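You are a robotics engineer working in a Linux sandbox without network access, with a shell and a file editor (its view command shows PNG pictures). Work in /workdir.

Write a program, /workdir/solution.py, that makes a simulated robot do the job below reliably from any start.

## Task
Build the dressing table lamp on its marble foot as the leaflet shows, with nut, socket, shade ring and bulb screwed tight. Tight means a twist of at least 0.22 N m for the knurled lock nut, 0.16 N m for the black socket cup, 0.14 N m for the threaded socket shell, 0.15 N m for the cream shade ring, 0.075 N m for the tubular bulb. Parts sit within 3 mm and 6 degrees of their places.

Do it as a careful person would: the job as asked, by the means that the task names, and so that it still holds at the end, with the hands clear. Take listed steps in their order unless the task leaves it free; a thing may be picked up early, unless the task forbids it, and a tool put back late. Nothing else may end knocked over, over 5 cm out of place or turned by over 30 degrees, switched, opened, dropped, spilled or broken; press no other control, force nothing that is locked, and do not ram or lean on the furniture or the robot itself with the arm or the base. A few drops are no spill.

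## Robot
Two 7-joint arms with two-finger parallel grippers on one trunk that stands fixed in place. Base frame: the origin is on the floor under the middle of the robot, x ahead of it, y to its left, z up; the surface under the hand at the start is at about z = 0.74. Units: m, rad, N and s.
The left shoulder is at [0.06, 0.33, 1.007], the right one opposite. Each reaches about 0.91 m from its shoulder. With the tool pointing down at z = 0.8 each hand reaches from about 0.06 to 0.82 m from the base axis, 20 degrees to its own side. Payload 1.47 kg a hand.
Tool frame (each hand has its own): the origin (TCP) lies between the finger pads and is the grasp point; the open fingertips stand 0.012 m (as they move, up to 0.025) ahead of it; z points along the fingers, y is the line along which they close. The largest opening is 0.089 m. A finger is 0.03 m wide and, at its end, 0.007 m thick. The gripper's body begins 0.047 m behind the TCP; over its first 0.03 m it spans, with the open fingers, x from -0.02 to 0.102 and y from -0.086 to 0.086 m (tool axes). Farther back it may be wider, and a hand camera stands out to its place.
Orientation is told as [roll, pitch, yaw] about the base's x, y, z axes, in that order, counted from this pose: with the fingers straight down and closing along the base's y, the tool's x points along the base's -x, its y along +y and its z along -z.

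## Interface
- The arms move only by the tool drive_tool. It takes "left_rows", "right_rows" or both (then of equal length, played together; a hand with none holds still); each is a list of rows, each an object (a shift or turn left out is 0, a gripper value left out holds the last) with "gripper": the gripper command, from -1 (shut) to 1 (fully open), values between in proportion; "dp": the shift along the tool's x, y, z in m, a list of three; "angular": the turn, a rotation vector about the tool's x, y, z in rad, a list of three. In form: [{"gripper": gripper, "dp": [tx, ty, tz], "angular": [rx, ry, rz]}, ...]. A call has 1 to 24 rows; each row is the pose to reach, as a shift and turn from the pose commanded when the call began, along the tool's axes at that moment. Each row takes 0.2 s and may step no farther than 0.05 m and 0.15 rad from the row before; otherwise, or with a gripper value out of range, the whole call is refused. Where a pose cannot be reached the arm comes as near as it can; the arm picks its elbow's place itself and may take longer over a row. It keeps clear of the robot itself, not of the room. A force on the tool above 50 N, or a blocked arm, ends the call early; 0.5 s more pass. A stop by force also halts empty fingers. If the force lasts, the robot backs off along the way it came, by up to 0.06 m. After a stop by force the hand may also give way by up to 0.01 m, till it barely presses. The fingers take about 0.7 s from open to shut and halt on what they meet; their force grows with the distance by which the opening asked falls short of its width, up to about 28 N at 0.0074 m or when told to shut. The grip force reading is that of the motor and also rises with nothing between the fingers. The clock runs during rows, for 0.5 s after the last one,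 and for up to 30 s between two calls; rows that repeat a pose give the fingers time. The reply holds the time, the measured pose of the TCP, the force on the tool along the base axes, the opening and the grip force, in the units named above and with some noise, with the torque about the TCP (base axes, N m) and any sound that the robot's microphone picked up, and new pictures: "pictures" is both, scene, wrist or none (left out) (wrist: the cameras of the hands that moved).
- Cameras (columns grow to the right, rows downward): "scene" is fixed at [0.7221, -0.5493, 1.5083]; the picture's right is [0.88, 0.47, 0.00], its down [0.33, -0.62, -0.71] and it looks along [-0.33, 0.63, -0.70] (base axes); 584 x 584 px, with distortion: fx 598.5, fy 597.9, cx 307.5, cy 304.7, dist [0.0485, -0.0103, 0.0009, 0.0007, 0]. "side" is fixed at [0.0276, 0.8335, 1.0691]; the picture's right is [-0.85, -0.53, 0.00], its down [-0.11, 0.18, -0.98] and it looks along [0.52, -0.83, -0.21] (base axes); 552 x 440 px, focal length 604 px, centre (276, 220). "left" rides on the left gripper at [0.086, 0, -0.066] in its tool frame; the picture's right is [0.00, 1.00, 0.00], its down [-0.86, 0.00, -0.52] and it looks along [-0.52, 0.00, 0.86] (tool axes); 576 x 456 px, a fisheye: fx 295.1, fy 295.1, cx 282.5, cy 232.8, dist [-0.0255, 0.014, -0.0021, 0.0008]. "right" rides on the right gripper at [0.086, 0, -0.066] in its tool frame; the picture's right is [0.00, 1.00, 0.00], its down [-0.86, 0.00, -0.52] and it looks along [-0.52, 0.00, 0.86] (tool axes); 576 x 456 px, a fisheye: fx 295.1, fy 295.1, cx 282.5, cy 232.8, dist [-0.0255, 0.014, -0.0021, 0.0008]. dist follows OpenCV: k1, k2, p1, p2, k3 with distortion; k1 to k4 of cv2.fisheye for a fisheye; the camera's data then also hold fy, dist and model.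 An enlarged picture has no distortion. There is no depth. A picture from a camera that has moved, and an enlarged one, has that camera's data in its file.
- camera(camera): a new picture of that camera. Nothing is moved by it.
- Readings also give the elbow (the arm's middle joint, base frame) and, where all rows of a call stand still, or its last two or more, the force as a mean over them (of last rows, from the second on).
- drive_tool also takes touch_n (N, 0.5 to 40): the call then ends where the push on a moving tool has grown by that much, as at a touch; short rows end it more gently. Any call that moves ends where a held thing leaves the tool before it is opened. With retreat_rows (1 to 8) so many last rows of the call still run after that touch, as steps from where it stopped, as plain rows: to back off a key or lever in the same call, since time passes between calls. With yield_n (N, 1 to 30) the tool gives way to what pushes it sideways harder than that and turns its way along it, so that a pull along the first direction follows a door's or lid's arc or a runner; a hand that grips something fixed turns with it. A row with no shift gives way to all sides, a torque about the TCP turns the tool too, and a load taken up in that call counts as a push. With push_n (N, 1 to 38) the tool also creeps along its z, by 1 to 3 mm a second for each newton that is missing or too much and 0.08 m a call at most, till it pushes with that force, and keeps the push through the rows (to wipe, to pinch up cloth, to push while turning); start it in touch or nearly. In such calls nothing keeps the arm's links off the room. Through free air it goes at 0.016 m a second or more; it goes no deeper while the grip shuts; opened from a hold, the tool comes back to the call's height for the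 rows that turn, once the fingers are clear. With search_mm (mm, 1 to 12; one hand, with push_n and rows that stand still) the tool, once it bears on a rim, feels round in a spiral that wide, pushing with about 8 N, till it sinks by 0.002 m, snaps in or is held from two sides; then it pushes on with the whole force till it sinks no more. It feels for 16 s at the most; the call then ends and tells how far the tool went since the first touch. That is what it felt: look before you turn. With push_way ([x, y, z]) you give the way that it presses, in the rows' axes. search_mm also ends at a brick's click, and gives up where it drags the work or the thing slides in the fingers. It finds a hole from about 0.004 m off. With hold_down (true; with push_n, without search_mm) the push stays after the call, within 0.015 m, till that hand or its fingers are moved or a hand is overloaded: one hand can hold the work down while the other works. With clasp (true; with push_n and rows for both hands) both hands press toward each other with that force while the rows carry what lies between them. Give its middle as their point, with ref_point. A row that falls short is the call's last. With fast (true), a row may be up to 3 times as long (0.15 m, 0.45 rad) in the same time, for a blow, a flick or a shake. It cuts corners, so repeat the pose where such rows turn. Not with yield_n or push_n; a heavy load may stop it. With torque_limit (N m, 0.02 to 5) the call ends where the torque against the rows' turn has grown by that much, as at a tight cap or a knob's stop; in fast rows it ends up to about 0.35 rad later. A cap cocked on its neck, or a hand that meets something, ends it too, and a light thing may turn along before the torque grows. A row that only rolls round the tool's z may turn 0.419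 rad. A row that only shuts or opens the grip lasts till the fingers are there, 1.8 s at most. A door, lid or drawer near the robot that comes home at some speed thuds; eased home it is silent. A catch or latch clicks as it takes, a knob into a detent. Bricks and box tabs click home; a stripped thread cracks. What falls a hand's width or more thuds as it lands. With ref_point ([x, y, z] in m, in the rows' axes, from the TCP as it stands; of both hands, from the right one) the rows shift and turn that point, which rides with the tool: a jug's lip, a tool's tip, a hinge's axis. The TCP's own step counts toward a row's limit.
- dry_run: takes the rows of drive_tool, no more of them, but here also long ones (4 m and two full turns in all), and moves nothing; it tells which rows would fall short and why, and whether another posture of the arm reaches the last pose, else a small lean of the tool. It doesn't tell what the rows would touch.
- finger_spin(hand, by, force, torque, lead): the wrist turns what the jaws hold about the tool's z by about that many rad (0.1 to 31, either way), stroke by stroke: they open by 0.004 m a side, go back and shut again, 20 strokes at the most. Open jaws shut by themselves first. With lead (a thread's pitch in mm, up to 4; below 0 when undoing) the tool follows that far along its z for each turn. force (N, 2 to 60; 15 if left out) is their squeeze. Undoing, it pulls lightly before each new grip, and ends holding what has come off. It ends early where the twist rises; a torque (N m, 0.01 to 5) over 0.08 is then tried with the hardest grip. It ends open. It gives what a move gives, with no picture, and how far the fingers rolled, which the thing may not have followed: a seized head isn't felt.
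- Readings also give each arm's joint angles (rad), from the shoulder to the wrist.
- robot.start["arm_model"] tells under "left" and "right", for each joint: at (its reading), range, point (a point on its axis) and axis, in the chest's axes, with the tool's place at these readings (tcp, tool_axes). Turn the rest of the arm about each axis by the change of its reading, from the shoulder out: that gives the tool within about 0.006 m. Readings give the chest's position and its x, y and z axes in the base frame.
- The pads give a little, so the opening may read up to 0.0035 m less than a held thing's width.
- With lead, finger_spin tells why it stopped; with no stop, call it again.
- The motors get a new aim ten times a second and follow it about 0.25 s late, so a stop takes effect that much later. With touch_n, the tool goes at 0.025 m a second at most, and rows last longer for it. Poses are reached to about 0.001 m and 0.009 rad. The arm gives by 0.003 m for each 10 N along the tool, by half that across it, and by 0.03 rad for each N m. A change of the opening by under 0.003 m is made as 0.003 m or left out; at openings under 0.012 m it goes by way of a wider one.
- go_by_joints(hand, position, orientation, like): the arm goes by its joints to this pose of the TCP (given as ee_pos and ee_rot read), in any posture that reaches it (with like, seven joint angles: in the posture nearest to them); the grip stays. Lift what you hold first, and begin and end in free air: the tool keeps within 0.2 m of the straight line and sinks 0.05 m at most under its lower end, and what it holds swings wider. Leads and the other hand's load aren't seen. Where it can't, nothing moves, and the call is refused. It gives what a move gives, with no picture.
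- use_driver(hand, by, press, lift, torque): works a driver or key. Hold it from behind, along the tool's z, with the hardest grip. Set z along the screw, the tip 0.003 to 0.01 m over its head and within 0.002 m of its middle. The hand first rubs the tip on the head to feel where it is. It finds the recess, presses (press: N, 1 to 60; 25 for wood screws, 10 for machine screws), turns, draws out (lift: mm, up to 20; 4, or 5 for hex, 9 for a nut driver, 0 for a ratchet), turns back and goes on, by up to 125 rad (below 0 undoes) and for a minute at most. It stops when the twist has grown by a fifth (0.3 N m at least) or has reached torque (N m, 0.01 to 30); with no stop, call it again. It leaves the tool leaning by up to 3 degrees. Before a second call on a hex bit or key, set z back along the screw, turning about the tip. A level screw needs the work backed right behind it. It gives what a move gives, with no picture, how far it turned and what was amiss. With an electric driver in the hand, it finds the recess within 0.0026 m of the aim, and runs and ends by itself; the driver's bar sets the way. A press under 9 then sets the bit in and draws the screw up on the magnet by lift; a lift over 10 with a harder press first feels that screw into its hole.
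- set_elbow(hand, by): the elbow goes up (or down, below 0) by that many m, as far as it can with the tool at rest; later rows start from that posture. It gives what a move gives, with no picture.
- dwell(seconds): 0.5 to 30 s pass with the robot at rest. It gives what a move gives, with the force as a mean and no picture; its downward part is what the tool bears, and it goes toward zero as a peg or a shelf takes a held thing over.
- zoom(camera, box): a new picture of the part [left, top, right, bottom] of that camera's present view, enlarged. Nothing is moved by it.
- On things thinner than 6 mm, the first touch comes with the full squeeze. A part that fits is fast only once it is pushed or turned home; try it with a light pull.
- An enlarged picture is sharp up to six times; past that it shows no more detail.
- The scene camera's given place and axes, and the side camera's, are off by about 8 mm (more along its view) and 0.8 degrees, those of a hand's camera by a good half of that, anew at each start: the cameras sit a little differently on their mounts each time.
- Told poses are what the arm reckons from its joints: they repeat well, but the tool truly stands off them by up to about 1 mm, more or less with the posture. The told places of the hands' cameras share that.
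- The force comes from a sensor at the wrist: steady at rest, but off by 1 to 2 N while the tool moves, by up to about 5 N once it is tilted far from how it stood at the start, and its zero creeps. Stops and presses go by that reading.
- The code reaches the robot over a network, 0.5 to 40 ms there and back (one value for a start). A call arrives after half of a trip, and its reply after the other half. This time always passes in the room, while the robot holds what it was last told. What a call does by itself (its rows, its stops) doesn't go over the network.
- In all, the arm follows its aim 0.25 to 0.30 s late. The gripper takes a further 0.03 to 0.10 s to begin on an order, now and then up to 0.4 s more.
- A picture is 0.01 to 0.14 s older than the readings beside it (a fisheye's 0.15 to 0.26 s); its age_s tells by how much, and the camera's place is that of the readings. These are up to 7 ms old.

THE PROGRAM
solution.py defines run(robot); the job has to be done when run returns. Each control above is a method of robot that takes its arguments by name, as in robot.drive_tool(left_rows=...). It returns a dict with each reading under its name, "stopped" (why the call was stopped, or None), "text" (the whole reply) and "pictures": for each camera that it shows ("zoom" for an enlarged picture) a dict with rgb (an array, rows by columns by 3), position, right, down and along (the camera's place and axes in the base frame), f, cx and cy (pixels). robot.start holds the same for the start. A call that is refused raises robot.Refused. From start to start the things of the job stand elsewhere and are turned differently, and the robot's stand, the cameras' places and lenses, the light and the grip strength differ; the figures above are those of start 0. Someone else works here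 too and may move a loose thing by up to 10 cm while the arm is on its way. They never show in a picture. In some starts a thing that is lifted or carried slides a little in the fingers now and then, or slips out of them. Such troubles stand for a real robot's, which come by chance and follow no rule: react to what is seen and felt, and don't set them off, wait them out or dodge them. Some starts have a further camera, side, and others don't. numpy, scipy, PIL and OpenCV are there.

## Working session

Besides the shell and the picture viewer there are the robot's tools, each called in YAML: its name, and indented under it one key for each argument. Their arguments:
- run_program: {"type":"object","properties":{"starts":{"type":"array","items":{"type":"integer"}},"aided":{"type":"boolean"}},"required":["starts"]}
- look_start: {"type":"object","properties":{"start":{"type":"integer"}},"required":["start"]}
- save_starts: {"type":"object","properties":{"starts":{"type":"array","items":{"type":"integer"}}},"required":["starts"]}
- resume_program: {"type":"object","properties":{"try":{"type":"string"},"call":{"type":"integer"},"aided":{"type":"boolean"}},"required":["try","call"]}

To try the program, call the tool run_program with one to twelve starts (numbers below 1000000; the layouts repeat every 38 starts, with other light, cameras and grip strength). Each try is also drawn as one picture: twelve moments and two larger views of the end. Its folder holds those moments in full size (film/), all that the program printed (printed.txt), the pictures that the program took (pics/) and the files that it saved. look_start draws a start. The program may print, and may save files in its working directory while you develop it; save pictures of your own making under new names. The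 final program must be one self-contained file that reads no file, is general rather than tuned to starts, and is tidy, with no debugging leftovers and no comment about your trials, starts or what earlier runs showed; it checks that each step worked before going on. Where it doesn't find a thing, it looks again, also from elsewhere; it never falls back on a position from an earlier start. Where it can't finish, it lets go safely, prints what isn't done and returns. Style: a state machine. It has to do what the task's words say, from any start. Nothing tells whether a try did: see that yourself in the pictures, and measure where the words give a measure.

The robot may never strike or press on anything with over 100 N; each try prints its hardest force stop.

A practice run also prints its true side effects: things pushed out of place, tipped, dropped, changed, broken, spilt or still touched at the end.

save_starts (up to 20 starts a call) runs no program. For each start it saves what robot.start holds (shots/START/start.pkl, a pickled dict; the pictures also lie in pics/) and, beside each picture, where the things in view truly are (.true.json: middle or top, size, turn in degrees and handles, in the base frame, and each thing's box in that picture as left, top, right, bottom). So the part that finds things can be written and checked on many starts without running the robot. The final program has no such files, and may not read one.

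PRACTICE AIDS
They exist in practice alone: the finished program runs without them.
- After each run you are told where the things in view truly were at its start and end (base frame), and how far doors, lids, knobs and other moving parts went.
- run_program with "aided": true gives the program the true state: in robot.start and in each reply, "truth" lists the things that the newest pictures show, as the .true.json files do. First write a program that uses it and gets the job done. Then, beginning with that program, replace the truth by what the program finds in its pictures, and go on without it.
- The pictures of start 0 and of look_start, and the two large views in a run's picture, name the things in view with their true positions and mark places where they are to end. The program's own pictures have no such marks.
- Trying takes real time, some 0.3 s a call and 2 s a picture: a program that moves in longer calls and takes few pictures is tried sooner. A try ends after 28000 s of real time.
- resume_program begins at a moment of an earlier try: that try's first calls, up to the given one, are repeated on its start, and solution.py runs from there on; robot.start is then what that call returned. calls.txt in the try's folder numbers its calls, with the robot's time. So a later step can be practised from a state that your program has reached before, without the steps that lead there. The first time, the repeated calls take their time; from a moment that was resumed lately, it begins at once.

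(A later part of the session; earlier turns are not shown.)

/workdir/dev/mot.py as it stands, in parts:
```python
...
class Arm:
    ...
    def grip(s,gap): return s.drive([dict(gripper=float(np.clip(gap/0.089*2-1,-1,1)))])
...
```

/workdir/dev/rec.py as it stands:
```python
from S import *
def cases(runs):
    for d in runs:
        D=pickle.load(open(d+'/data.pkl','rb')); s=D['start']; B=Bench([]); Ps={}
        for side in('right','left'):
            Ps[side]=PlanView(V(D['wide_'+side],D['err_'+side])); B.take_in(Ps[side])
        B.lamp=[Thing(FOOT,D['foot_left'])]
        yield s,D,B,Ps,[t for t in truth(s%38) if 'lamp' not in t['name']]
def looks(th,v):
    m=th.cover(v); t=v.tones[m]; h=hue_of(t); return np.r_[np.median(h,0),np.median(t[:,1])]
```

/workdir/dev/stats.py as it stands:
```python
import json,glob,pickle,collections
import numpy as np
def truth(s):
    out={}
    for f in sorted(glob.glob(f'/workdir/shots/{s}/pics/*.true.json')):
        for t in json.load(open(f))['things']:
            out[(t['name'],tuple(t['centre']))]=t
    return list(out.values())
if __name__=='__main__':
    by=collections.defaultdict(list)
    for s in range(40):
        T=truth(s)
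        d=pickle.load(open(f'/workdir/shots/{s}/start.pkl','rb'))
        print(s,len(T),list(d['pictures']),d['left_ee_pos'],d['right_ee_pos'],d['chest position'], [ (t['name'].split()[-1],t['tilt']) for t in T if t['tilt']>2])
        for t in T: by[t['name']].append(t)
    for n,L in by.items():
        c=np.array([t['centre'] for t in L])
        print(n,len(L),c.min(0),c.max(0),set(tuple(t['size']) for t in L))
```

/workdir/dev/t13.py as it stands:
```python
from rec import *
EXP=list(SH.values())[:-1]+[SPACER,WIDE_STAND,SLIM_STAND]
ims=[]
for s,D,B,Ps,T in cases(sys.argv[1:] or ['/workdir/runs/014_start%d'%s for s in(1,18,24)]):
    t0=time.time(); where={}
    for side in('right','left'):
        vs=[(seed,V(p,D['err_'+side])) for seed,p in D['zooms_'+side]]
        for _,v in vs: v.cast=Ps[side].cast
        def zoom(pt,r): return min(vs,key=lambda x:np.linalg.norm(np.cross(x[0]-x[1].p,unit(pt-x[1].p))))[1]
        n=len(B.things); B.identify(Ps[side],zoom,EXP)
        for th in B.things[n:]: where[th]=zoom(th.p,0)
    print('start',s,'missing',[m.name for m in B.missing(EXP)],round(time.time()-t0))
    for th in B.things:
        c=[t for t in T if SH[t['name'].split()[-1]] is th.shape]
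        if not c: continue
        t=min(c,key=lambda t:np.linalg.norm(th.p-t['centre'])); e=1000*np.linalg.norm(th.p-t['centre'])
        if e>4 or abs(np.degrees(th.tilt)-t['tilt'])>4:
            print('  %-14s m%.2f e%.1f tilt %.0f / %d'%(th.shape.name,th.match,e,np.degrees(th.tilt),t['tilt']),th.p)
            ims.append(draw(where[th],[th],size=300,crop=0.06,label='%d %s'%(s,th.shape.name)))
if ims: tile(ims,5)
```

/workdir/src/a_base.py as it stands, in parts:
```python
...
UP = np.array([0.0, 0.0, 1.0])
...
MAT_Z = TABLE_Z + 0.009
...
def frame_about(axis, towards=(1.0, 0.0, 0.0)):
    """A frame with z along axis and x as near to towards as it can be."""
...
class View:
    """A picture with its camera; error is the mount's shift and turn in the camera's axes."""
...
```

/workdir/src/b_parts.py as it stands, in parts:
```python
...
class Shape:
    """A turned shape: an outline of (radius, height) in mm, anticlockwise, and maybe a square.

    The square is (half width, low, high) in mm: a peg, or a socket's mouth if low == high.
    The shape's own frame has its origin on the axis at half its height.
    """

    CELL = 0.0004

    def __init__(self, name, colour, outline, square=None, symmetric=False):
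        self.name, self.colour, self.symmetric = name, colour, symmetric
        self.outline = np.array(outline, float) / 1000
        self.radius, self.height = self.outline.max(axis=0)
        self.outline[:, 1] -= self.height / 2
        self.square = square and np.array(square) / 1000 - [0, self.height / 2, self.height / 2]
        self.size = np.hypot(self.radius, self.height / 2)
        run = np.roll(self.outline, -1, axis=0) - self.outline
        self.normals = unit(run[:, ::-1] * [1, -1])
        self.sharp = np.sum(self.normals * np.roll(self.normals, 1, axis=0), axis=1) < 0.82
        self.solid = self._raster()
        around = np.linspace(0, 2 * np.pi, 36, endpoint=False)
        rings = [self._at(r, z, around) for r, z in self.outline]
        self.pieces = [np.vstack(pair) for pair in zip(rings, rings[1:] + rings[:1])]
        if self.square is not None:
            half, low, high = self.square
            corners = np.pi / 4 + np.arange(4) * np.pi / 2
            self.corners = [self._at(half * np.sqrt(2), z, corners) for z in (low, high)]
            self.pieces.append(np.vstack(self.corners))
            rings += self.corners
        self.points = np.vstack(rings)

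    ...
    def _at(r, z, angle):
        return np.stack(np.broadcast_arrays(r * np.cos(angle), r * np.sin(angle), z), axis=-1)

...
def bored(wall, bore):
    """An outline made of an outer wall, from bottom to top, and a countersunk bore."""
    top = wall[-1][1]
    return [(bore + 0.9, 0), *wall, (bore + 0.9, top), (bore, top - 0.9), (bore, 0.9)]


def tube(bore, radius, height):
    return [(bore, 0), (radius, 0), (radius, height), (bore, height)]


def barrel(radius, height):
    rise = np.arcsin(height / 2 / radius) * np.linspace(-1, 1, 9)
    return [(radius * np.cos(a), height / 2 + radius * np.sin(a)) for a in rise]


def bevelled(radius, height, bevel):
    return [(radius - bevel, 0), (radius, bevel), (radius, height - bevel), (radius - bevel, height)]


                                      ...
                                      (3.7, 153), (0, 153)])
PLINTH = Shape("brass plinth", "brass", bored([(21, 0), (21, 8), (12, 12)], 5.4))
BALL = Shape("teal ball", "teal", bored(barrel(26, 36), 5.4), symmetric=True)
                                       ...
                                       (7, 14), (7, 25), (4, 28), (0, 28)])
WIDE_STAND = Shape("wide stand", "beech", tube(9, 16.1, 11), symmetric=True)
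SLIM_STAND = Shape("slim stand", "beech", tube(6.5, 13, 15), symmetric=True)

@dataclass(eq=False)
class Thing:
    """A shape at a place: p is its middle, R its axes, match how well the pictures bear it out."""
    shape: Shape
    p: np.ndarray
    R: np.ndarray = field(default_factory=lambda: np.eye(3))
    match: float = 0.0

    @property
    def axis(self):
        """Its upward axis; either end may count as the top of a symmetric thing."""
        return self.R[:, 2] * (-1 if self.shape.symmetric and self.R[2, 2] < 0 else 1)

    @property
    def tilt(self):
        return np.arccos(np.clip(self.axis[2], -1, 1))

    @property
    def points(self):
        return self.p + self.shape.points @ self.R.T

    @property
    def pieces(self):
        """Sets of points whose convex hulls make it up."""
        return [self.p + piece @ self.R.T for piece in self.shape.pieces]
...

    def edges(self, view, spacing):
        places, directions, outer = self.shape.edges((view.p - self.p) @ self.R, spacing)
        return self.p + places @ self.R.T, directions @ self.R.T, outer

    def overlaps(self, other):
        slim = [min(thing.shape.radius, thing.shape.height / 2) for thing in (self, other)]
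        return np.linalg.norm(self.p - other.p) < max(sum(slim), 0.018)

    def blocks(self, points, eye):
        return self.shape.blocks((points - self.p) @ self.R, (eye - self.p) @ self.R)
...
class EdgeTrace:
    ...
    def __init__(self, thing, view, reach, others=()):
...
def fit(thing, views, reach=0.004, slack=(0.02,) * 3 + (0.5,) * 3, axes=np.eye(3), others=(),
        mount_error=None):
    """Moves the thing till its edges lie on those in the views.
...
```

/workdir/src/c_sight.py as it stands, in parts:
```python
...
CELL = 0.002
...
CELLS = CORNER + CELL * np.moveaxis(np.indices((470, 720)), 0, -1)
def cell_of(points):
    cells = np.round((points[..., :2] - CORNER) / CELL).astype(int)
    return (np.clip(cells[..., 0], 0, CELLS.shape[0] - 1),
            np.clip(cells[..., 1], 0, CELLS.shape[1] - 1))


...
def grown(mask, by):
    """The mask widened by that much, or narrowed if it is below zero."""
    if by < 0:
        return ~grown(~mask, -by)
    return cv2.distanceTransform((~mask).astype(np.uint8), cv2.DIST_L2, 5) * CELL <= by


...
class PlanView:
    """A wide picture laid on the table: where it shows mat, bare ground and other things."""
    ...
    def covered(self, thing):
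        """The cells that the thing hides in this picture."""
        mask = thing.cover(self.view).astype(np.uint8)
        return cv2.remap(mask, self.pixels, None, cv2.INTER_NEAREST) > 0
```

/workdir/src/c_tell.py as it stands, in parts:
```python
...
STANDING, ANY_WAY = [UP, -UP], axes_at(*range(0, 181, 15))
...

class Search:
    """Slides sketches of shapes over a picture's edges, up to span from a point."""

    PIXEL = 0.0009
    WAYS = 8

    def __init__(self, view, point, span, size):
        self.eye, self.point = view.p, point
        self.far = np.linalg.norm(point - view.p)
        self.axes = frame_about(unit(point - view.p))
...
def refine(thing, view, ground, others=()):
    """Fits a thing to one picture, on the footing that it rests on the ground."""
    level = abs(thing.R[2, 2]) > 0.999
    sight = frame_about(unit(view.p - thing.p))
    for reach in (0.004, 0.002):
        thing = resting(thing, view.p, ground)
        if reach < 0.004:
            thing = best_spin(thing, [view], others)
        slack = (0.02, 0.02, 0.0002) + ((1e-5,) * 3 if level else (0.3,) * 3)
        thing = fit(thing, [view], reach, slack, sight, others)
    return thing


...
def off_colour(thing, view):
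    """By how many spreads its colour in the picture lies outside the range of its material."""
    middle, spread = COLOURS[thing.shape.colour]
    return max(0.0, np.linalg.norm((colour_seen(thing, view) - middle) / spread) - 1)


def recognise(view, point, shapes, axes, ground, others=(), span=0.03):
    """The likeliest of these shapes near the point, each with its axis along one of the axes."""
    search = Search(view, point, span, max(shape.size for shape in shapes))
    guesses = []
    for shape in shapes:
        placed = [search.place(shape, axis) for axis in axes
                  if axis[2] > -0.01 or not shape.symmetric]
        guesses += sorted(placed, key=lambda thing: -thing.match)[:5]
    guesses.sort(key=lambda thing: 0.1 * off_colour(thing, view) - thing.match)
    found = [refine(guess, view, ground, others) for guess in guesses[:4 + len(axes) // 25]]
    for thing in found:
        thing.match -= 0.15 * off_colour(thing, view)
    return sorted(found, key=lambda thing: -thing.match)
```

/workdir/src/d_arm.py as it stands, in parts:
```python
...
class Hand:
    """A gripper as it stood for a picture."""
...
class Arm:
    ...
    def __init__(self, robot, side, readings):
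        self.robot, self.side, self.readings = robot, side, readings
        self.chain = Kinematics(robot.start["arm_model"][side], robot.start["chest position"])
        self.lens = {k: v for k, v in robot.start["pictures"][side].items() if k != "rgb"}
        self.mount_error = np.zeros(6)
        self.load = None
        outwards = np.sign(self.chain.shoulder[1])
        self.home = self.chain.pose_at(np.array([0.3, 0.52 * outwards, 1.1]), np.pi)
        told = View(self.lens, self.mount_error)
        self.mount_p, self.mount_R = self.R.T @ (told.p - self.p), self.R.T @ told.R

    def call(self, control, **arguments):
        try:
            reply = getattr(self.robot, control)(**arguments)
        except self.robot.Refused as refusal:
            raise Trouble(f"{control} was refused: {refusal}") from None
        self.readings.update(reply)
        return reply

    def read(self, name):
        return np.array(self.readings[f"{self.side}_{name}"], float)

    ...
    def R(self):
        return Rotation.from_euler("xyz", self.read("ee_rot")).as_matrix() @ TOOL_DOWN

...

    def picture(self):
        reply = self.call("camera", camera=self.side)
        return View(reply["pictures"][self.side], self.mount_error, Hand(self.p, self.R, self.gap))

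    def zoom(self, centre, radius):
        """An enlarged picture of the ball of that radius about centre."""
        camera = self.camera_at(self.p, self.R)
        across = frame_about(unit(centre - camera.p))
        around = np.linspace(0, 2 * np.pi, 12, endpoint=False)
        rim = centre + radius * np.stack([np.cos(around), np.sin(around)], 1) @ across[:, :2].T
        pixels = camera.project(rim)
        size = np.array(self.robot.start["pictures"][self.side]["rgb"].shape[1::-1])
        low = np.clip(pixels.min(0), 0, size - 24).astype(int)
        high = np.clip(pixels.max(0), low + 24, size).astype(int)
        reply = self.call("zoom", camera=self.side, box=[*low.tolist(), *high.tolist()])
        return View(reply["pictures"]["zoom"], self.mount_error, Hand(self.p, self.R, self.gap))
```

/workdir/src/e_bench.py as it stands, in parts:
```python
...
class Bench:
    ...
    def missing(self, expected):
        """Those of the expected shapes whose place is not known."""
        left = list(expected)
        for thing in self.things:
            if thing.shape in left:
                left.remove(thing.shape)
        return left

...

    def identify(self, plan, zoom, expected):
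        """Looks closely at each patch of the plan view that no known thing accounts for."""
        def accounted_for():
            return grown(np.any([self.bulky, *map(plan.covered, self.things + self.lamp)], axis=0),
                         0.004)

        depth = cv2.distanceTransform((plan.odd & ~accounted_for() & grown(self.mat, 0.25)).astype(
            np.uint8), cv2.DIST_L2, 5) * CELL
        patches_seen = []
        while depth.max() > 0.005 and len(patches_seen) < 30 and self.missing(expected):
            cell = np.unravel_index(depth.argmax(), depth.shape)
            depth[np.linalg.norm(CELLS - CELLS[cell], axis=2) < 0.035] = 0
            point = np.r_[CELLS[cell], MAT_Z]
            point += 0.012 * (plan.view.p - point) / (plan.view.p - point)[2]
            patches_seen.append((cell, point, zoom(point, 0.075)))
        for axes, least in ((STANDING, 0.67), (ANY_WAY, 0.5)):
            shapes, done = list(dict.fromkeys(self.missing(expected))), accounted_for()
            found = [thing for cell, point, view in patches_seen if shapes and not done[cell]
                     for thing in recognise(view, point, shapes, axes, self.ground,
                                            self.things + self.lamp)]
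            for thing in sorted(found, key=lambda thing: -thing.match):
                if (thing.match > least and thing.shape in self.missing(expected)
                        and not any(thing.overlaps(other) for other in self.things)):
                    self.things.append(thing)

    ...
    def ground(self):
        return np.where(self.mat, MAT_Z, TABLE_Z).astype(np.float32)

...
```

View /workdir/start0/pics/000_scene.png

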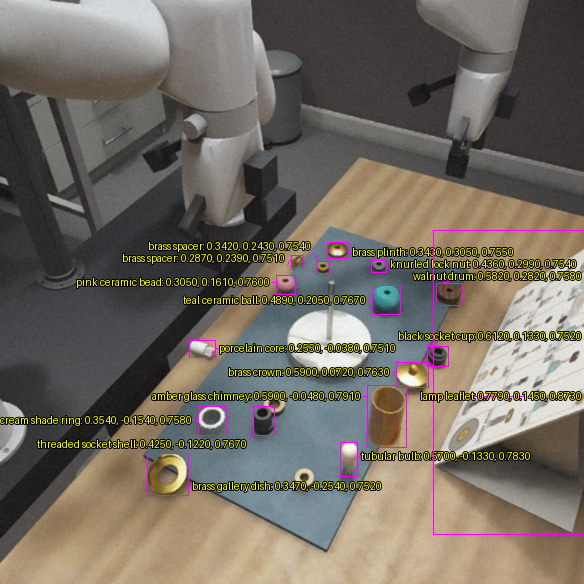

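```bash
cd /workdir && cat runs/014_start18/log.txt | cut -c1-260 | head -60; ls runs; python3 -c "
import sys; sys.path.insert(0,'dev')
from stats import truth
for t in truth(0): print(t)
"
```

```text
1 t0.8 0.0+0.5 drive_tool l  [0.3499,0.1776,1.0998] [-0.002,-0.002,0.002] [0.1,-0.1,0.0] 0.0888 [0.916,-0.536,-0.311,2.129,-0.157,1.527,-2.487]  
2 t3.5 0.0+2.0 go_by_joints l  [0.2997,0.5205,1.1003] [0.003,0.002,3.141] [-0.2,-0.2,0.0] 0.0888 [-0.672,-0.572,-0.002,2.178,0.003,1.536,-0.675]  
3 t4.4 0.0+0.6 drive_tool r  [0.4189,-0.1952,1.1005] [0.0,-0.002,0.002] [0.1,0.3,0.0] 0.0888 [1.426,-0.513,-0.796,1.963,-0.361,1.553,-2.438]  
4 t7.5 0.0+2.1 go_by_joints r  [0.2997,-0.5201,1.0996] [-0.002,0.0,3.14] [0.0,0.1,0.0] 0.0888 [-0.677,-0.574,0.003,2.182,0.003,1.534,-0.672]  
5 t10.3 0.0+2.2 go_by_joints r  [0.3796,-0.0395,1.1202] [-0.002,0.0,0.0] [0.1,-0.2,0.1] 0.0888 [0.716,-0.141,0.021,1.758,0.002,1.527,-2.405]  
6 t11.0 0.0+0.5 drive_tool r  [0.3799,-0.04,1.1202] [0.0,0.0,-0.002] [0.1,0.0,0.0] 0.0888 [0.714,-0.143,0.021,1.758,0.002,1.527,-2.405]  
7 t 0.0+1.0 camera r   
8 t 0.4+1.1 zoom r   
# foot [ 0.3949 -0.0785  0.8222] 0.6718
9 t17.9 0.5+4.1 go_by_joints r  [0.3942,-0.0782,1.1] [-0.001,0.0,1.491] [0.0,0.2,0.0] 0.0888 [0.55,-0.201,0.084,1.873,0.016,1.466,2.283]  
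10 t19.2 0.0+1.5 drive_tool r  [0.3938,-0.0778,0.9764] [0.002,0.002,1.482] [0.2,0.0,0.0] 0.0888 [0.613,-0.173,0.031,2.199,0.005,1.117,2.302]  
11 t 0.0+1.3 zoom r   
12 t22.0 0.4+2.0 go_by_joints r  [0.4497,-0.1128,0.9604] [0.002,-0.45,2.587] [-0.1,0.1,0.2] 0.0888 [0.328,0.145,0.002,1.888,0.347,1.417,0.778]  
13 t22.8 0.0+0.6 drive_tool r  [0.4496,-0.1127,0.9604] [0.002,-0.45,2.585] [0.0,0.1,0.0] 0.0888 [0.33,0.143,0.002,1.888,0.347,1.415,0.78]  
14 t 0.0+1.4 zoom r   
15 t24.3 0.4+1.1 go_by_joints r  [0.3935,-0.0788,0.9747] [0.0,0.002,3.037] [-0.3,0.0,-0.4] 0.0888 [0.616,-0.178,0.028,2.211,0.003,1.107,0.747]  
16 t25.1 0.0+0.9 drive_tool r  [0.3945,-0.0772,0.9762] [-0.002,0.002,3.035] [0.0,0.0,0.0] 0.0888 [0.614,-0.173,0.03,2.201,0.005,1.11,0.747]  
17 t 0.0+1.1 zoom r   
18 t27.8 0.4+2.2 go_by_joints r  [0.3939,-0.078,0.9751] [-0.002,0.002,-1.745] [-0.1,0.0,-0.1] 0.0888 [0.709,-0.173,-0.059,2.204,-0.009,1.11,-0.744]  
19 t28.6 0.0+0.6 drive_tool r  [0.3941,-0.0781,0.9764] [0.003,-0.002,-1.747] [-0.1,0.3,0.5] 0.0888 [0.709,-0.175,-0.056,2.203,-0.016,1.114,-0.735]  
20 t 0.0+1.0 zoom r   
21 t31.0 0.3+1.8 go_by_joints r  [0.4115,-0.1405,0.9609] [0.0,0.451,-1.297] [-0.1,0.2,0.3] 0.0888 [0.295,-0.232,-0.026,2.351,0.508,1.082,-1.831]  
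22 t31.7 0.0+0.9 drive_tool r  [0.4116,-0.141,0.9599] [-0.002,0.448,-1.297] [0.0,0.1,0.1] 0.0888 [0.295,-0.23,-0.026,2.353,0.508,1.08,-1.833]  
23 t 0.0+1.1 zoom r   
24 t33.4 0.4+1.4 go_by_joints r  [0.3936,-0.0779,0.9759] [-0.005,0.0,-0.192] [0.0,0.0,0.0] 0.0888 [0.621,-0.173,0.026,2.201,0.002,1.117,-2.304]  
25 t34.1 0.0+0.6 drive_tool r  [0.394,-0.0786,0.9754] [0.003,-0.004,-0.195] [-0.2,0.1,0.2] 0.0888 [0.62,-0.178,0.024,2.21,0.005,1.105,-2.304]  
26 t 0.0+1.0 zoom r   
# seen [[0.3894, -0.0799, 0.8186, np.float64(0.73)], [0.3871, -0.0866, 0.8234, np.float64(0.71)], [0.3904, -0.089, 0.8225, np.float64(0.62)], [0.3992, -0.0879, 0.8234, np.float64(0.55)], [0.3974, -0.0826, 0.8206, np.float64(0.89)], [0.396, -0.079, 0.8221, np.f
# cal [ 3.934e-01 -8.380e-02 -5.200e-03 -2.000e-04 -4.700e-03] [ 0.3937 -0.0841  0.8255] 0.5274 [-0.0036 -0.0004 -0.0042  0.0015 -0.0069 -0.0011]
27 t36.2 0.7+1.5 drive_tool r  [0.3941,-0.0792,1.1002] [0.003,-0.004,-0.195] [0.1,0.0,-0.1] 0.0888 [0.614,-0.204,0.026,1.878,0.005,1.463,-2.306]  
28 t37.5 0.0+1.4 go_by_joints r  [0.3332,-0.2185,1.1189] [0.002,-0.002,-0.002] [0.1,-0.1,0.2] 0.0888 [0.38,-0.599,0.005,2.142,0.003,1.595,-2.756]  
29 t38.2 0.0+0.5 drive_tool r  [0.3325,-0.2179,1.1187] [-0.002,0.0,-0.002] [0.0,0.1,0.1] 0.0888 [0.38,-0.599,0.007,2.142,0.002,1.599,-2.752]  
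30 t 0.0+1.3 camera r   
31 t 0.4+1.3 zoom r   
32 t 0.0+1.0 zoom r   
33 t 0.0+1.0 zoom r   
34 t 0.0+1.2 zoom r   
35 t 0.0+1.1 zoom r   
36 t 0.0+0.9 zoom r   
37 t 0.0+0.9 zoom r   
38 t 0.0+0.9 zoom r   
39 t 0.0+0.9 zoom r   
40 t 0.0+0.9 zoom r   
41 t 0.0+0.9 zoom r   
42 t 0.0+0.8 zoom r   
43 t 0.0+0.8 zoom r   
44 t 0.0+0.8 zoom r   
45 t 0.0+0.8 zoom r   
46 t 0.0+0.9 zoom r   
47 t43.7 0.1+3.7 go_by_joints r  [0.6211,-0.1707,1.0448] [0.0,-0.351,2.66] [0.0,0.2,0.1] 0.0888 [0.201,0.782,-0.065,0.667,0.271,1.969,0.7]  
48 t46.0 0.0+1.7 drive_tool r  [0.6209,-0.1712,0.8458] [0.0,-0.349,2.664] [-0.1,0.0,0.0] 0.0888 [0.194,0.731,-0.003,1.323,0.222,1.37,0.595]  
49 t 0.0+1.0 zoom r   
50 t46.8 0.1+0.5 drive_tool r  [0.6196,-0.1713,0.8705] [0.002,-0.351,2.661] [0.2,0.1,-0.3] 0.0888 [0.192,0.703,-0.003,1.299,0.218,1.422,0.606]  
51 t49.8 0.0+2.0 go_by_joints r  [0.5899,-0.1554,0.8505] [0.0,-0.002,-2.054] [0.1,0.0,0.1] 0.0888 [0.311,0.421,0.009,1.831,-0.007,0.892,-0.764]  
52 t50.6 0.0+0.7 drive_tool r  [0.5908,-0.1547,0.8521] [0.0,-0.002,-2.054] [0.0,0.2,0.0] 0.0888 [0.312,0.422,0.009,1.826,-0.007,0.895,-0.764]  
53 t 0.0+0.9 zoom r   
54 t51.5 0.1+0.7 drive_tool r  [0.5905,-0.1543,0.8764] [0.0,-0.002,-2.054] [0.0,0.2,0.2] 0.0888 [0.311,0.386,0.01,1.803,-0.007,0.955,-0.763]  
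55 t54.0 0.0+1.5 go_by_joints r  [0.3733,-0.2215,0.8798] [0.0,-0.351,2.253] [-0.1,0.2,0.0] 0.0888 [0.143,-0.206,0.009,2.52,0.354,1.037,0.826]  
56 t54.8 0.0+0.5 drive_tool r  [0.3736,-0.2223,0.8552] [-0.002,-0.351,2.252] [-0.4,0.2,0.6] 0.0888 [0.148,-0.152,0.009,2.548,0.374,0.96,0.796]  
57 t 0.0+1.0 zoom r   
003_start0
004_start0
005_start9
006_start9
007_start9
008_start9
009_start9
010_start9
011_start9
012_start0
012_start1
012_start2
012_start5
013_start9
014_start0
014_start1
014_start14
014_start18
014_start22
014_start24
014_start33
014_start6
{'name': 'brass plinth', 'centre': [0.343, 0.305, 0.755], 'size': [0.042, 0.042, 0.012], 'yaw': -90.0, 'tilt': 0, 'foot_top_z': [0.749, 0.761], 'box': [271, 372, 309, 397]}
{'name': 'teal ceramic ball', 'centre': [0.489, 0.205, 0.767], 'size': [0.052, 0.052, 0.036], 'yaw': 116.0, 'tilt': 0, 'foot_top_z': [0.749, 0.785], 'box': [217, 301, 256, 336]}
{'name': 'brass spacer', 'centre': [0.342, 0.243, 0.754], 'size': [0.025, 0.025, 0.01], 'yaw': 88.0, 'tilt': 0, 'foot_top_z': [0.749, 0.759], 'box': [308, 355, 329, 371]}
{'name': 'walnut drum', 'centre': [0.582, 0.282, 0.758], 'size': [0.044, 0.044, 0.018], 'yaw': 157.0, 'tilt': 0, 'foot_top_z': [0.749, 0.767], 'box': [130, 317, 164, 341]}
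{'name': 'brass spacer', 'centre': [0.287, 0.239, 0.751], 'size': [0.025, 0.025, 0.01], 'yaw': -28.0, 'tilt': 36, 'foot_top_z': [0.737, 0.764], 'box': [351, 364, 373, 387]}
{'name': 'pink ceramic bead', 'centre': [0.305, 0.161, 0.76], 'size': [0.036, 0.036, 0.022], 'yaw': 177.0, 'tilt': 0, 'foot_top_z': [0.749, 0.771], 'box': [361, 329, 389, 354]}
{'name': 'porcelain core', 'centre': [0.255, -0.038, 0.751], 'size': [0.021, 0.021, 0.04], 'yaw': -87.0, 'tilt': 90, 'foot_top_z': [0.736, 0.765], 'box': [445, 301, 474, 318]}
{'name': 'brass gallery dish', 'centre': [0.347, -0.254, 0.752], 'size': [0.056, 0.056, 0.01], 'yaw': -149.0, 'tilt': 14, 'foot_top_z': [0.737, 0.766], 'box': [427, 259, 459, 269]}
{'name': 'amber glass chimney', 'centre': [0.59, -0.048, 0.791], 'size': [0.048, 0.048, 0.085], 'yaw': -172.0, 'tilt': 0, 'foot_top_z': [0.749, 0.834], 'box': [261, 224, 288, 277]}
{'name': 'brass crown', 'centre': [0.59, 0.072, 0.763], 'size': [0.05, 0.05, 0.028], 'yaw': 180.0, 'tilt': 0, 'foot_top_z': [0.749, 0.777], 'box': [219, 274, 250, 295]}
{'name': 'knurled lock nut', 'centre': [0.436, 0.299, 0.754], 'size': [0.028, 0.028, 0.01], 'yaw': -92.0, 'tilt': 0, 'foot_top_z': [0.749, 0.759], 'box': [214, 353, 238, 371]}
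{'name': 'black socket cup', 'centre': [0.612, 0.133, 0.752], 'size': [0.032, 0.032, 0.024], 'yaw': -84.0, 'tilt': 0, 'foot_top_z': [0.74, 0.764], 'box': [190, 288, 211, 307]}
{'name': 'threaded socket shell', 'centre': [0.425, -0.122, 0.767], 'size': [0.032, 0.032, 0.036], 'yaw': -90.0, 'tilt': 0, 'foot_top_z': [0.749, 0.785], 'box': [367, 255, 385, 280]}
{'name': 'cream shade ring', 'centre': [0.354, -0.154, 0.758], 'size': [0.04, 0.04, 0.019], 'yaw': 175.0, 'tilt': 0, 'foot_top_z': [0.749, 0.768], 'box': [410, 265, 433, 282]}
{'name': 'tubular bulb', 'centre': [0.57, -0.133, 0.783], 'size': [0.022, 0.022, 0.068], 'yaw': -132.0, 'tilt': 0, 'foot_top_z': [0.749, 0.817], 'box': [302, 228, 313, 264]}
{'name': 'lamp leaflet', 'centre': [0.779, 0.145, 0.873], 'size': [0.42, 0.193, 0.265], 'yaw': -92.0, 'tilt': 0, 'foot_top_z': [0.74, 1.005], 'box': [0, 125, 240, 343]}
```

```bash
cd /workdir && python3 - <<'EOF'
import sys; sys.path.insert(0,'dev')
from stats import truth
import numpy as np, json, glob
zs=set(); far=[]
for s in range(38):
    T=truth(s)
    zs|={tuple(t['foot_top_z']) for t in T if t['name'].endswith(('leaflet','bulb'))}
    for t in T:
        if 'lamp' in t['name']: continue
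        d=[np.hypot(t['centre'][0]-.06,t['centre'][1]-y) for y in(.33,-.33)]
        if min(d)>.66 or (min(d)<.25 and max(d)>.66): far.append((s,t['name'].split()[-1],t['centre'][:2],round(min(d),2),t['tilt']))
print(zs); [print(f) for f in far]
import collections
c=collections.defaultdict(list)
for s in range(38):
    for t in truth(s):
        if t['tilt']: c[t['name'].split()[-1]].append((s,t['tilt']))
for k,v in c.items(): print(k,v)
EOF
```

```text
{(0.749, 0.817), (0.74, 1.005), (0.74, 0.808)}
(1, 'spacer', [0.704, 0.048], np.float64(0.7), 25)
(1, 'chimney', [0.744, -0.27], np.float64(0.69), 90)
(1, 'crown', [0.677, -0.061], np.float64(0.67), 0)
(2, 'crown', [0.656, -0.03], np.float64(0.67), 19)
(10, 'shell', [0.308, -0.312], np.float64(0.25), 0)
(12, 'ring', [0.272, -0.353], np.float64(0.21), 21)
(13, 'drum', [0.705, 0.178], np.float64(0.66), 18)
(13, 'chimney', [0.68, -0.098], np.float64(0.66), 0)
(14, 'shell', [0.263, -0.356], np.float64(0.2), 0)
(14, 'bulb', [0.271, -0.414], np.float64(0.23), 0)
(16, 'crown', [0.661, 0.049], np.float64(0.66), 16)
(18, 'dish', [0.288, -0.356], np.float64(0.23), 0)
(20, 'ball', [0.283, 0.31], np.float64(0.22), 24)
(22, 'cup', [0.657, -0.017], np.float64(0.67), 180)
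(24, 'chimney', [0.716, -0.135], np.float64(0.68), 90)
(27, 'plinth', [0.699, -0.034], np.float64(0.7), 21)
(27, 'spacer', [0.699, 0.161], np.float64(0.66), 35)
(27, 'bead', [0.702, 0.066], np.float64(0.69), 30)
(27, 'bulb', [0.731, -0.268], np.float64(0.67), 0)
(30, 'drum', [0.648, 0.014], np.float64(0.67), 25)
(31, 'shell', [0.266, -0.314], np.float64(0.21), 18)
(33, 'spacer', [0.7, 0.136], np.float64(0.67), 33)
(33, 'chimney', [0.746, -0.06], np.float64(0.74), 90)
(34, 'plinth', [0.293, 0.305], np.float64(0.23), 0)
(37, 'chimney', [0.71, -0.165], np.float64(0.67), 90)
spacer [(0, 36), (1, 25), (5, 28), (7, 51), (8, 38), (10, 36), (12, 36), (16, 51), (17, 45), (22, 51), (23, 48), (27, 35), (33, 33), (34, 47), (36, 36)]
core [(0, 90), (14, 90), (18, 90), (24, 90)]
dish [(0, 14), (1, 18), (4, 12), (7, 19), (12, 14), (17, 10), (30, 14)]
chimney [(1, 90), (5, 90), (20, 90), (22, 90), (23, 90), (24, 90), (28, 90), (33, 90), (37, 90)]
cup [(1, 180), (2, 180), (6, 180), (8, 2), (10, 180), (14, 180), (16, 180), (22, 180), (26, 2)]
ring [(1, 21), (5, 18), (12, 21), (15, 20), (16, 16), (22, 24), (24, 18), (26, 21), (27, 19), (31, 20), (32, 15), (34, 21)]
crown [(2, 19), (7, 16), (11, 28), (12, 27), (16, 16), (17, 22), (19, 23), (20, 29), (21, 21), (28, 23), (31, 16), (32, 26), (33, 20), (35, 20)]
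plinth [(5, 24), (20, 20), (27, 21)]
ball [(5, 17), (7, 17), (11, 21), (20, 24), (23, 18), (25, 25)]
drum [(5, 26), (13, 18), (18, 23), (19, 22), (22, 16), (26, 26), (30, 25)]
shell [(6, 96), (31, 18), (36, 17)]
bead [(8, 23), (15, 23), (26, 180), (27, 30), (35, 30)]
nut [(20, 20), (22, 38), (36, 37)]
```

```bash
cd /workdir && python3 - <<'EOF'
import re
p='src/b_parts.py'; s=open(p).read()
s=s.replace('''    The square is (half width, low, high) in mm: a peg, or a socket's mouth if low == high.
    The shape's own frame has its origin on the axis at half its height.
''','''    The grip is (width, low, high) in mm: the band that the fingers may close on.
    The square is (half width, low, high) in mm: a peg, or a socket's mouth if low == high.
    The shape's own frame has its origin on the axis at half its height.
''')
s=s.replace('''    def __init__(self, name, colour, outline, square=None, symmetric=False):''','''    def __init__(self, name, colour, outline, grip=(0, 0, 0), square=None, symmetric=False):''')
s=s.replace('''        self.size = np.hypot(self.radius, self.height / 2)
''','''        self.width, self.band = grip[0] / 1000, np.array(grip[1:]) / 1000 - self.height / 2
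        self.size = np.hypot(self.radius, self.height / 2)
''')
s=s.replace('''        self.pieces = [np.vstack(pair) for pair in zip(rings, rings[1:] + rings[:1])]
''','''        self.pieces = [np.vstack(pair) for pair in zip(rings, rings[1:] + rings[:1])]
        rings += [self._at(*(start + share * way), around) for start, way in zip(self.outline, run)
                  if way[1] > 0.02 for share in np.linspace(0, 1, int(way[1] / 0.008))[1:-1]]
''')
a=s.index('PLINTH = Shape'); b=s.index('WIDE_STAND = ')
s=s[:a]+'''ROD_END = Shape("rod's end", "steel", [(0, 0), (5, 0), (5, 12.5), (3.7, 14), (0, 14)])
PLINTH = Shape("brass plinth", "brass", bored([(21, 0), (21, 8), (12, 12)], 5.4), (42, 0, 8))
BALL = Shape("teal ball", "teal", bored(barrel(26, 36), 5.4), (51, 16, 20), symmetric=True)
SPACER = Shape("brass spacer", "brass", bored(bevelled(12.5, 10, 0.9), 5.4), (25, 1, 9),
               symmetric=True)
DRUM = Shape("walnut drum", "walnut", bored(bevelled(22, 18, 2), 5.4), (44, 2, 16), symmetric=True)
BEAD = Shape("pink bead", "pink", bored(barrel(18, 22), 5.4), (35.5, 9, 13), symmetric=True)
NUT = Shape("lock nut", "steel", tube(5.5, 13.3, 10), (28, 0, 10), symmetric=True)
CUP = Shape("socket cup", "black", [(5.9, 0), (12, 0), (12, 8), (16, 8), (16, 18), (12, 18),
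                                    (12, 24), (0, 24), (0, 10), (5.2, 10)],
            (32, 8, 18), square=(6.4, 24, 24))
CORE = Shape("porcelain core", "white", [(0, 13), (10.5, 13), (10.5, 39.7), (6.3, 40), (6.3, 25),
                                         (0, 25)], (21, 15, 39), square=(6, 0, 13))
SHELL = Shape("socket shell", "black", [(12.7, 0), (16, 0), (16, 10), (13.2, 10), (13.1, 36),
                                        (8.2, 36), (8.2, 33), (11.3, 33), (11.3, 6), (12.7, 6)],
              (26.4, 12, 36))
DISH = Shape("gallery dish", "brass", [(14.3, 0), (28, 0), (28, 10), (25.5, 10), (25.5, 3),
                                       (14.3, 3)], (56, 0, 10))
RING = Shape("shade ring", "white", tube(14, 19.6, 19), (39.5, 0, 19), symmetric=True)
BULB = Shape("bulb", "white", [(0, 0), (4.7, 0), (5.7, 2), (5.7, 21), (11, 30), (11, 58),
                               (10, 62.2), (7.5, 65.5), (4, 67.5), (0, 68)], (22, 33, 58))
CHIMNEY = Shape("glass chimney", "amber", tube(22, 24, 85), (48, 48, 76), symmetric=True)
CROWN = Shape("brass crown", "brass", [(0, 0), (19.5, 0), (21, 1.5), (21, 7), (25, 7), (25, 9.5),
                                       (7, 14), (7, 25), (4, 28), (0, 28)], (14, 14, 25))
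'''+s[b:]
s=s.replace('''@dataclass(eq=False)
class Thing:''','''@dataclass(frozen=True)
class Thread:
    lead: float
    length: float
    torque: float


@dataclass(frozen=True, eq=False)
class Step:
    """A step of the leaflet, in m.

    The part goes onto the shape that centres it, till its underside is at seat above the mat.
    The fingertips stay at least tips above its underside.
    """
    shape: Shape
    onto: Shape
    seat: float
    tips: float
    thread: Thread = None

    @property
    def rest(self):
        """The height of the part's middle once it is put on, before any screwing."""
        return MAT_Z + self.seat + self.shape.height / 2 + (self.thread.length if self.thread else 0)


LEAFLET = [Step(PLINTH, ROD_END, 0.026, 0.001),
           Step(BALL, ROD_END, 0.038, 0.006),
           Step(SPACER, ROD_END, 0.074, 0.001),
           Step(DRUM, ROD_END, 0.084, 0.004),
           Step(SPACER, ROD_END, 0.102, 0.001),
           Step(BEAD, ROD_END, 0.112, 0.003),
           Step(NUT, ROD_END, 0.134, 0.001, Thread(0.001, 0.006, 0.27)),
           Step(CUP, ROD_END, 0.145, 0.008, Thread(0.001, 0.003, 0.2)),
           Step(CORE, CUP, 0.156, 0.015),
           Step(SHELL, CORE, 0.164, 0.012, Thread(0.0015, 0.0045, 0.175)),
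           Step(DISH, SHELL, 0.174, 0.001),
           Step(RING, SHELL, 0.177, 0.01, Thread(0.002, 0.006, 0.185)),
           Step(BULB, CORE, 0.181, 0.034, Thread(0.0025, 0.005, 0.095)),
           Step(CHIMNEY, DISH, 0.177, 0.05),
           Step(CROWN, CHIMNEY, 0.255, 0.0145)]
STANDS = [WIDE_STAND, SLIM_STAND]


@dataclass(eq=False)
class Thing:''')
s=s.replace('''    @property
    def points(self):
        return self.p + self.shape.points @ self.R.T
''','''    @property
    def is_flat(self):
        """Whether it stands level on one of its ends."""
        return abs(self.R[2, 2]) > 0.997

    @property
    def points(self):
        return self.p + self.shape.points @ self.R.T
''')
s=s.replace('''    def edges(self, view, spacing):
        places''','''    def aligned(self, axis):
        """Turned by the least angle till its own z runs along the axis."""
        return Thing(self.shape, self.p, frame_about(axis, self.R[:, 0]), self.match)

    def edges(self, view, spacing):
        places''')
s=s.replace('''    def overlaps(self, other):
        slim = [min(thing.shape.radius, thing.shape.height / 2) for thing in (self, other)]
        return np.linalg.norm(self.p - other.p) < max(sum(slim), 0.018)

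''','')
open(p,'w').write(s)

p='src/c_tell.py'; s=open(p).read()
s=s.replace('''class Search:
''','''def unsteadiness(thing, ground):
    """How far its middle lies outside the points on which it rests."""
    points = thing.points
    gaps = points[:, 2] - ground[cell_of(points)]
    support = cv2.convexHull(np.float32(1000 * points[gaps < gaps.min() + 0.003, :2]))
    return max(0.0, -cv2.pointPolygonTest(support, (1000 * thing.p[:2]).tolist(), True) / 1000)


class Search:
''')
s=s.replace('''    level = abs(thing.R[2, 2]) > 0.999
''','')
s=s.replace('''((1e-5,) * 3 if level else (0.3,) * 3)
        thing = fit(thing, [view], reach, slack, sight, others)
''','''((1e-5,) * 3 if thing.is_flat else (0.3,) * 3)
        thing = fit(thing, [view], reach, slack, sight, others)
        if thing.is_flat:
            thing = thing.aligned(UP * np.sign(thing.R[2, 2]))
''')
s=s.replace('''        thing.match -= 0.15 * off_colour(thing, view)
''','''        thing.match -= (0.25 * off_colour(thing, view) + min(0.2, 25 * unsteadiness(thing, ground))
                        + 0.08 * (thing.shape.height < 0.02 and thing.tilt > 1.2))
''')
open(p,'w').write(s)

p='src/e_bench.py'; s=open(p).read()
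a=s.index('    def identify('); b=s.index('    @property\n    def ground')
s=s[:a]+'''    def accounted_for(self, plan):
        return np.any([self.bulky, *map(plan.covered, self.things + self.lamp)], axis=0)

    def spots_to_look_at(self, plan):
        """Cells in the patches that no known thing accounts for, each with a point over it."""
        patchy = plan.odd & ~grown(self.accounted_for(plan), 0.004) & grown(self.mat, 0.25)
        depth = cv2.distanceTransform(patchy.astype(np.uint8), cv2.DIST_L2, 5) * CELL
        while depth.max() > 0.005:
            cell = np.unravel_index(depth.argmax(), depth.shape)
            depth[np.linalg.norm(CELLS - CELLS[cell], axis=2) < 0.035] = 0
            sight = plan.view.p - np.r_[CELLS[cell], MAT_Z]
            yield cell, np.r_[CELLS[cell], MAT_Z] + 0.012 * sight / sight[2]

    def identify(self, plan, zoom, expected):
        """Looks closely at the patches of the plan view, for the expected shapes that are missing."""
        spots = [(cell, point, zoom(point, 0.075)) for cell, point
                 in islice(self.spots_to_look_at(plan), 30 if self.missing(expected) else 0)]
        for axes, least in ((STANDING, 0.67), (ANY_WAY, 0.5)):
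            shapes = list(dict.fromkeys(self.missing(expected)))
            taken = self.accounted_for(plan)
            found = [thing for cell, point, view in spots if shapes and not taken[cell]
                     for thing in recognise(view, point, shapes, axes, self.ground,
                                            self.things + self.lamp)]
            for thing in sorted(found, key=lambda thing: -thing.match - 2 * thing.shape.size):
                cells = plan.covered(thing)
                if (thing.match > least and thing.shape in self.missing(expected)
                        and cells.sum() < 2 * (cells & ~taken).sum()
                        and cells.sum() < 3 * (cells & plan.odd).sum()):
                    self.things.append(thing)
                    taken |= cells

'''+s[b:]
open(p,'w').write(s)

p='src/d_arm.py'; s=open(p).read()
s=s.replace('''        self.load = None
''','''        self.cast = 0.0
        self.load = None
''')
s=s.replace('''    def picture(self):
        reply = self.call("camera", camera=self.side)
        return View(reply["pictures"][self.side], self.mount_error, Hand(self.p, self.R, self.gap))
''','''    def view(self, picture):
        return View(picture, self.mount_error, Hand(self.p, self.R, self.gap), self.cast)

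    def plan_view(self):
        plan = PlanView(self.view(self.call("camera", camera=self.side)["pictures"][self.side]))
        self.cast = plan.cast
        return plan
''')
s=s.replace('''        return View(reply["pictures"]["zoom"], self.mount_error, Hand(self.p, self.R, self.gap))''','''        return self.view(reply["pictures"]["zoom"])''')
open(p,'w').write(s)
EOF
cp -r src /tmp/src_bak0; time python3 dev/t13.py runs/014_start1 runs/014_start6 runs/014_start18 runs/014_start24
```

```text
start 1 missing [] 42
  walnut drum    m0.68 e3.3 tilt 5 / 0 [0.6497 0.0791 0.7594]
start 6 missing [] 16
start 18 missing [] 26
  walnut drum    m0.76 e5.2 tilt 24 / 23 [0.5442 0.1167 0.7574]
  brass spacer   m0.65 e210.1 tilt 45 / 0 [0.6513 0.163  0.7521]
start 24 missing [] 19
real	1m48.887s
user	2m21.569s
sys	0m1.633s
```

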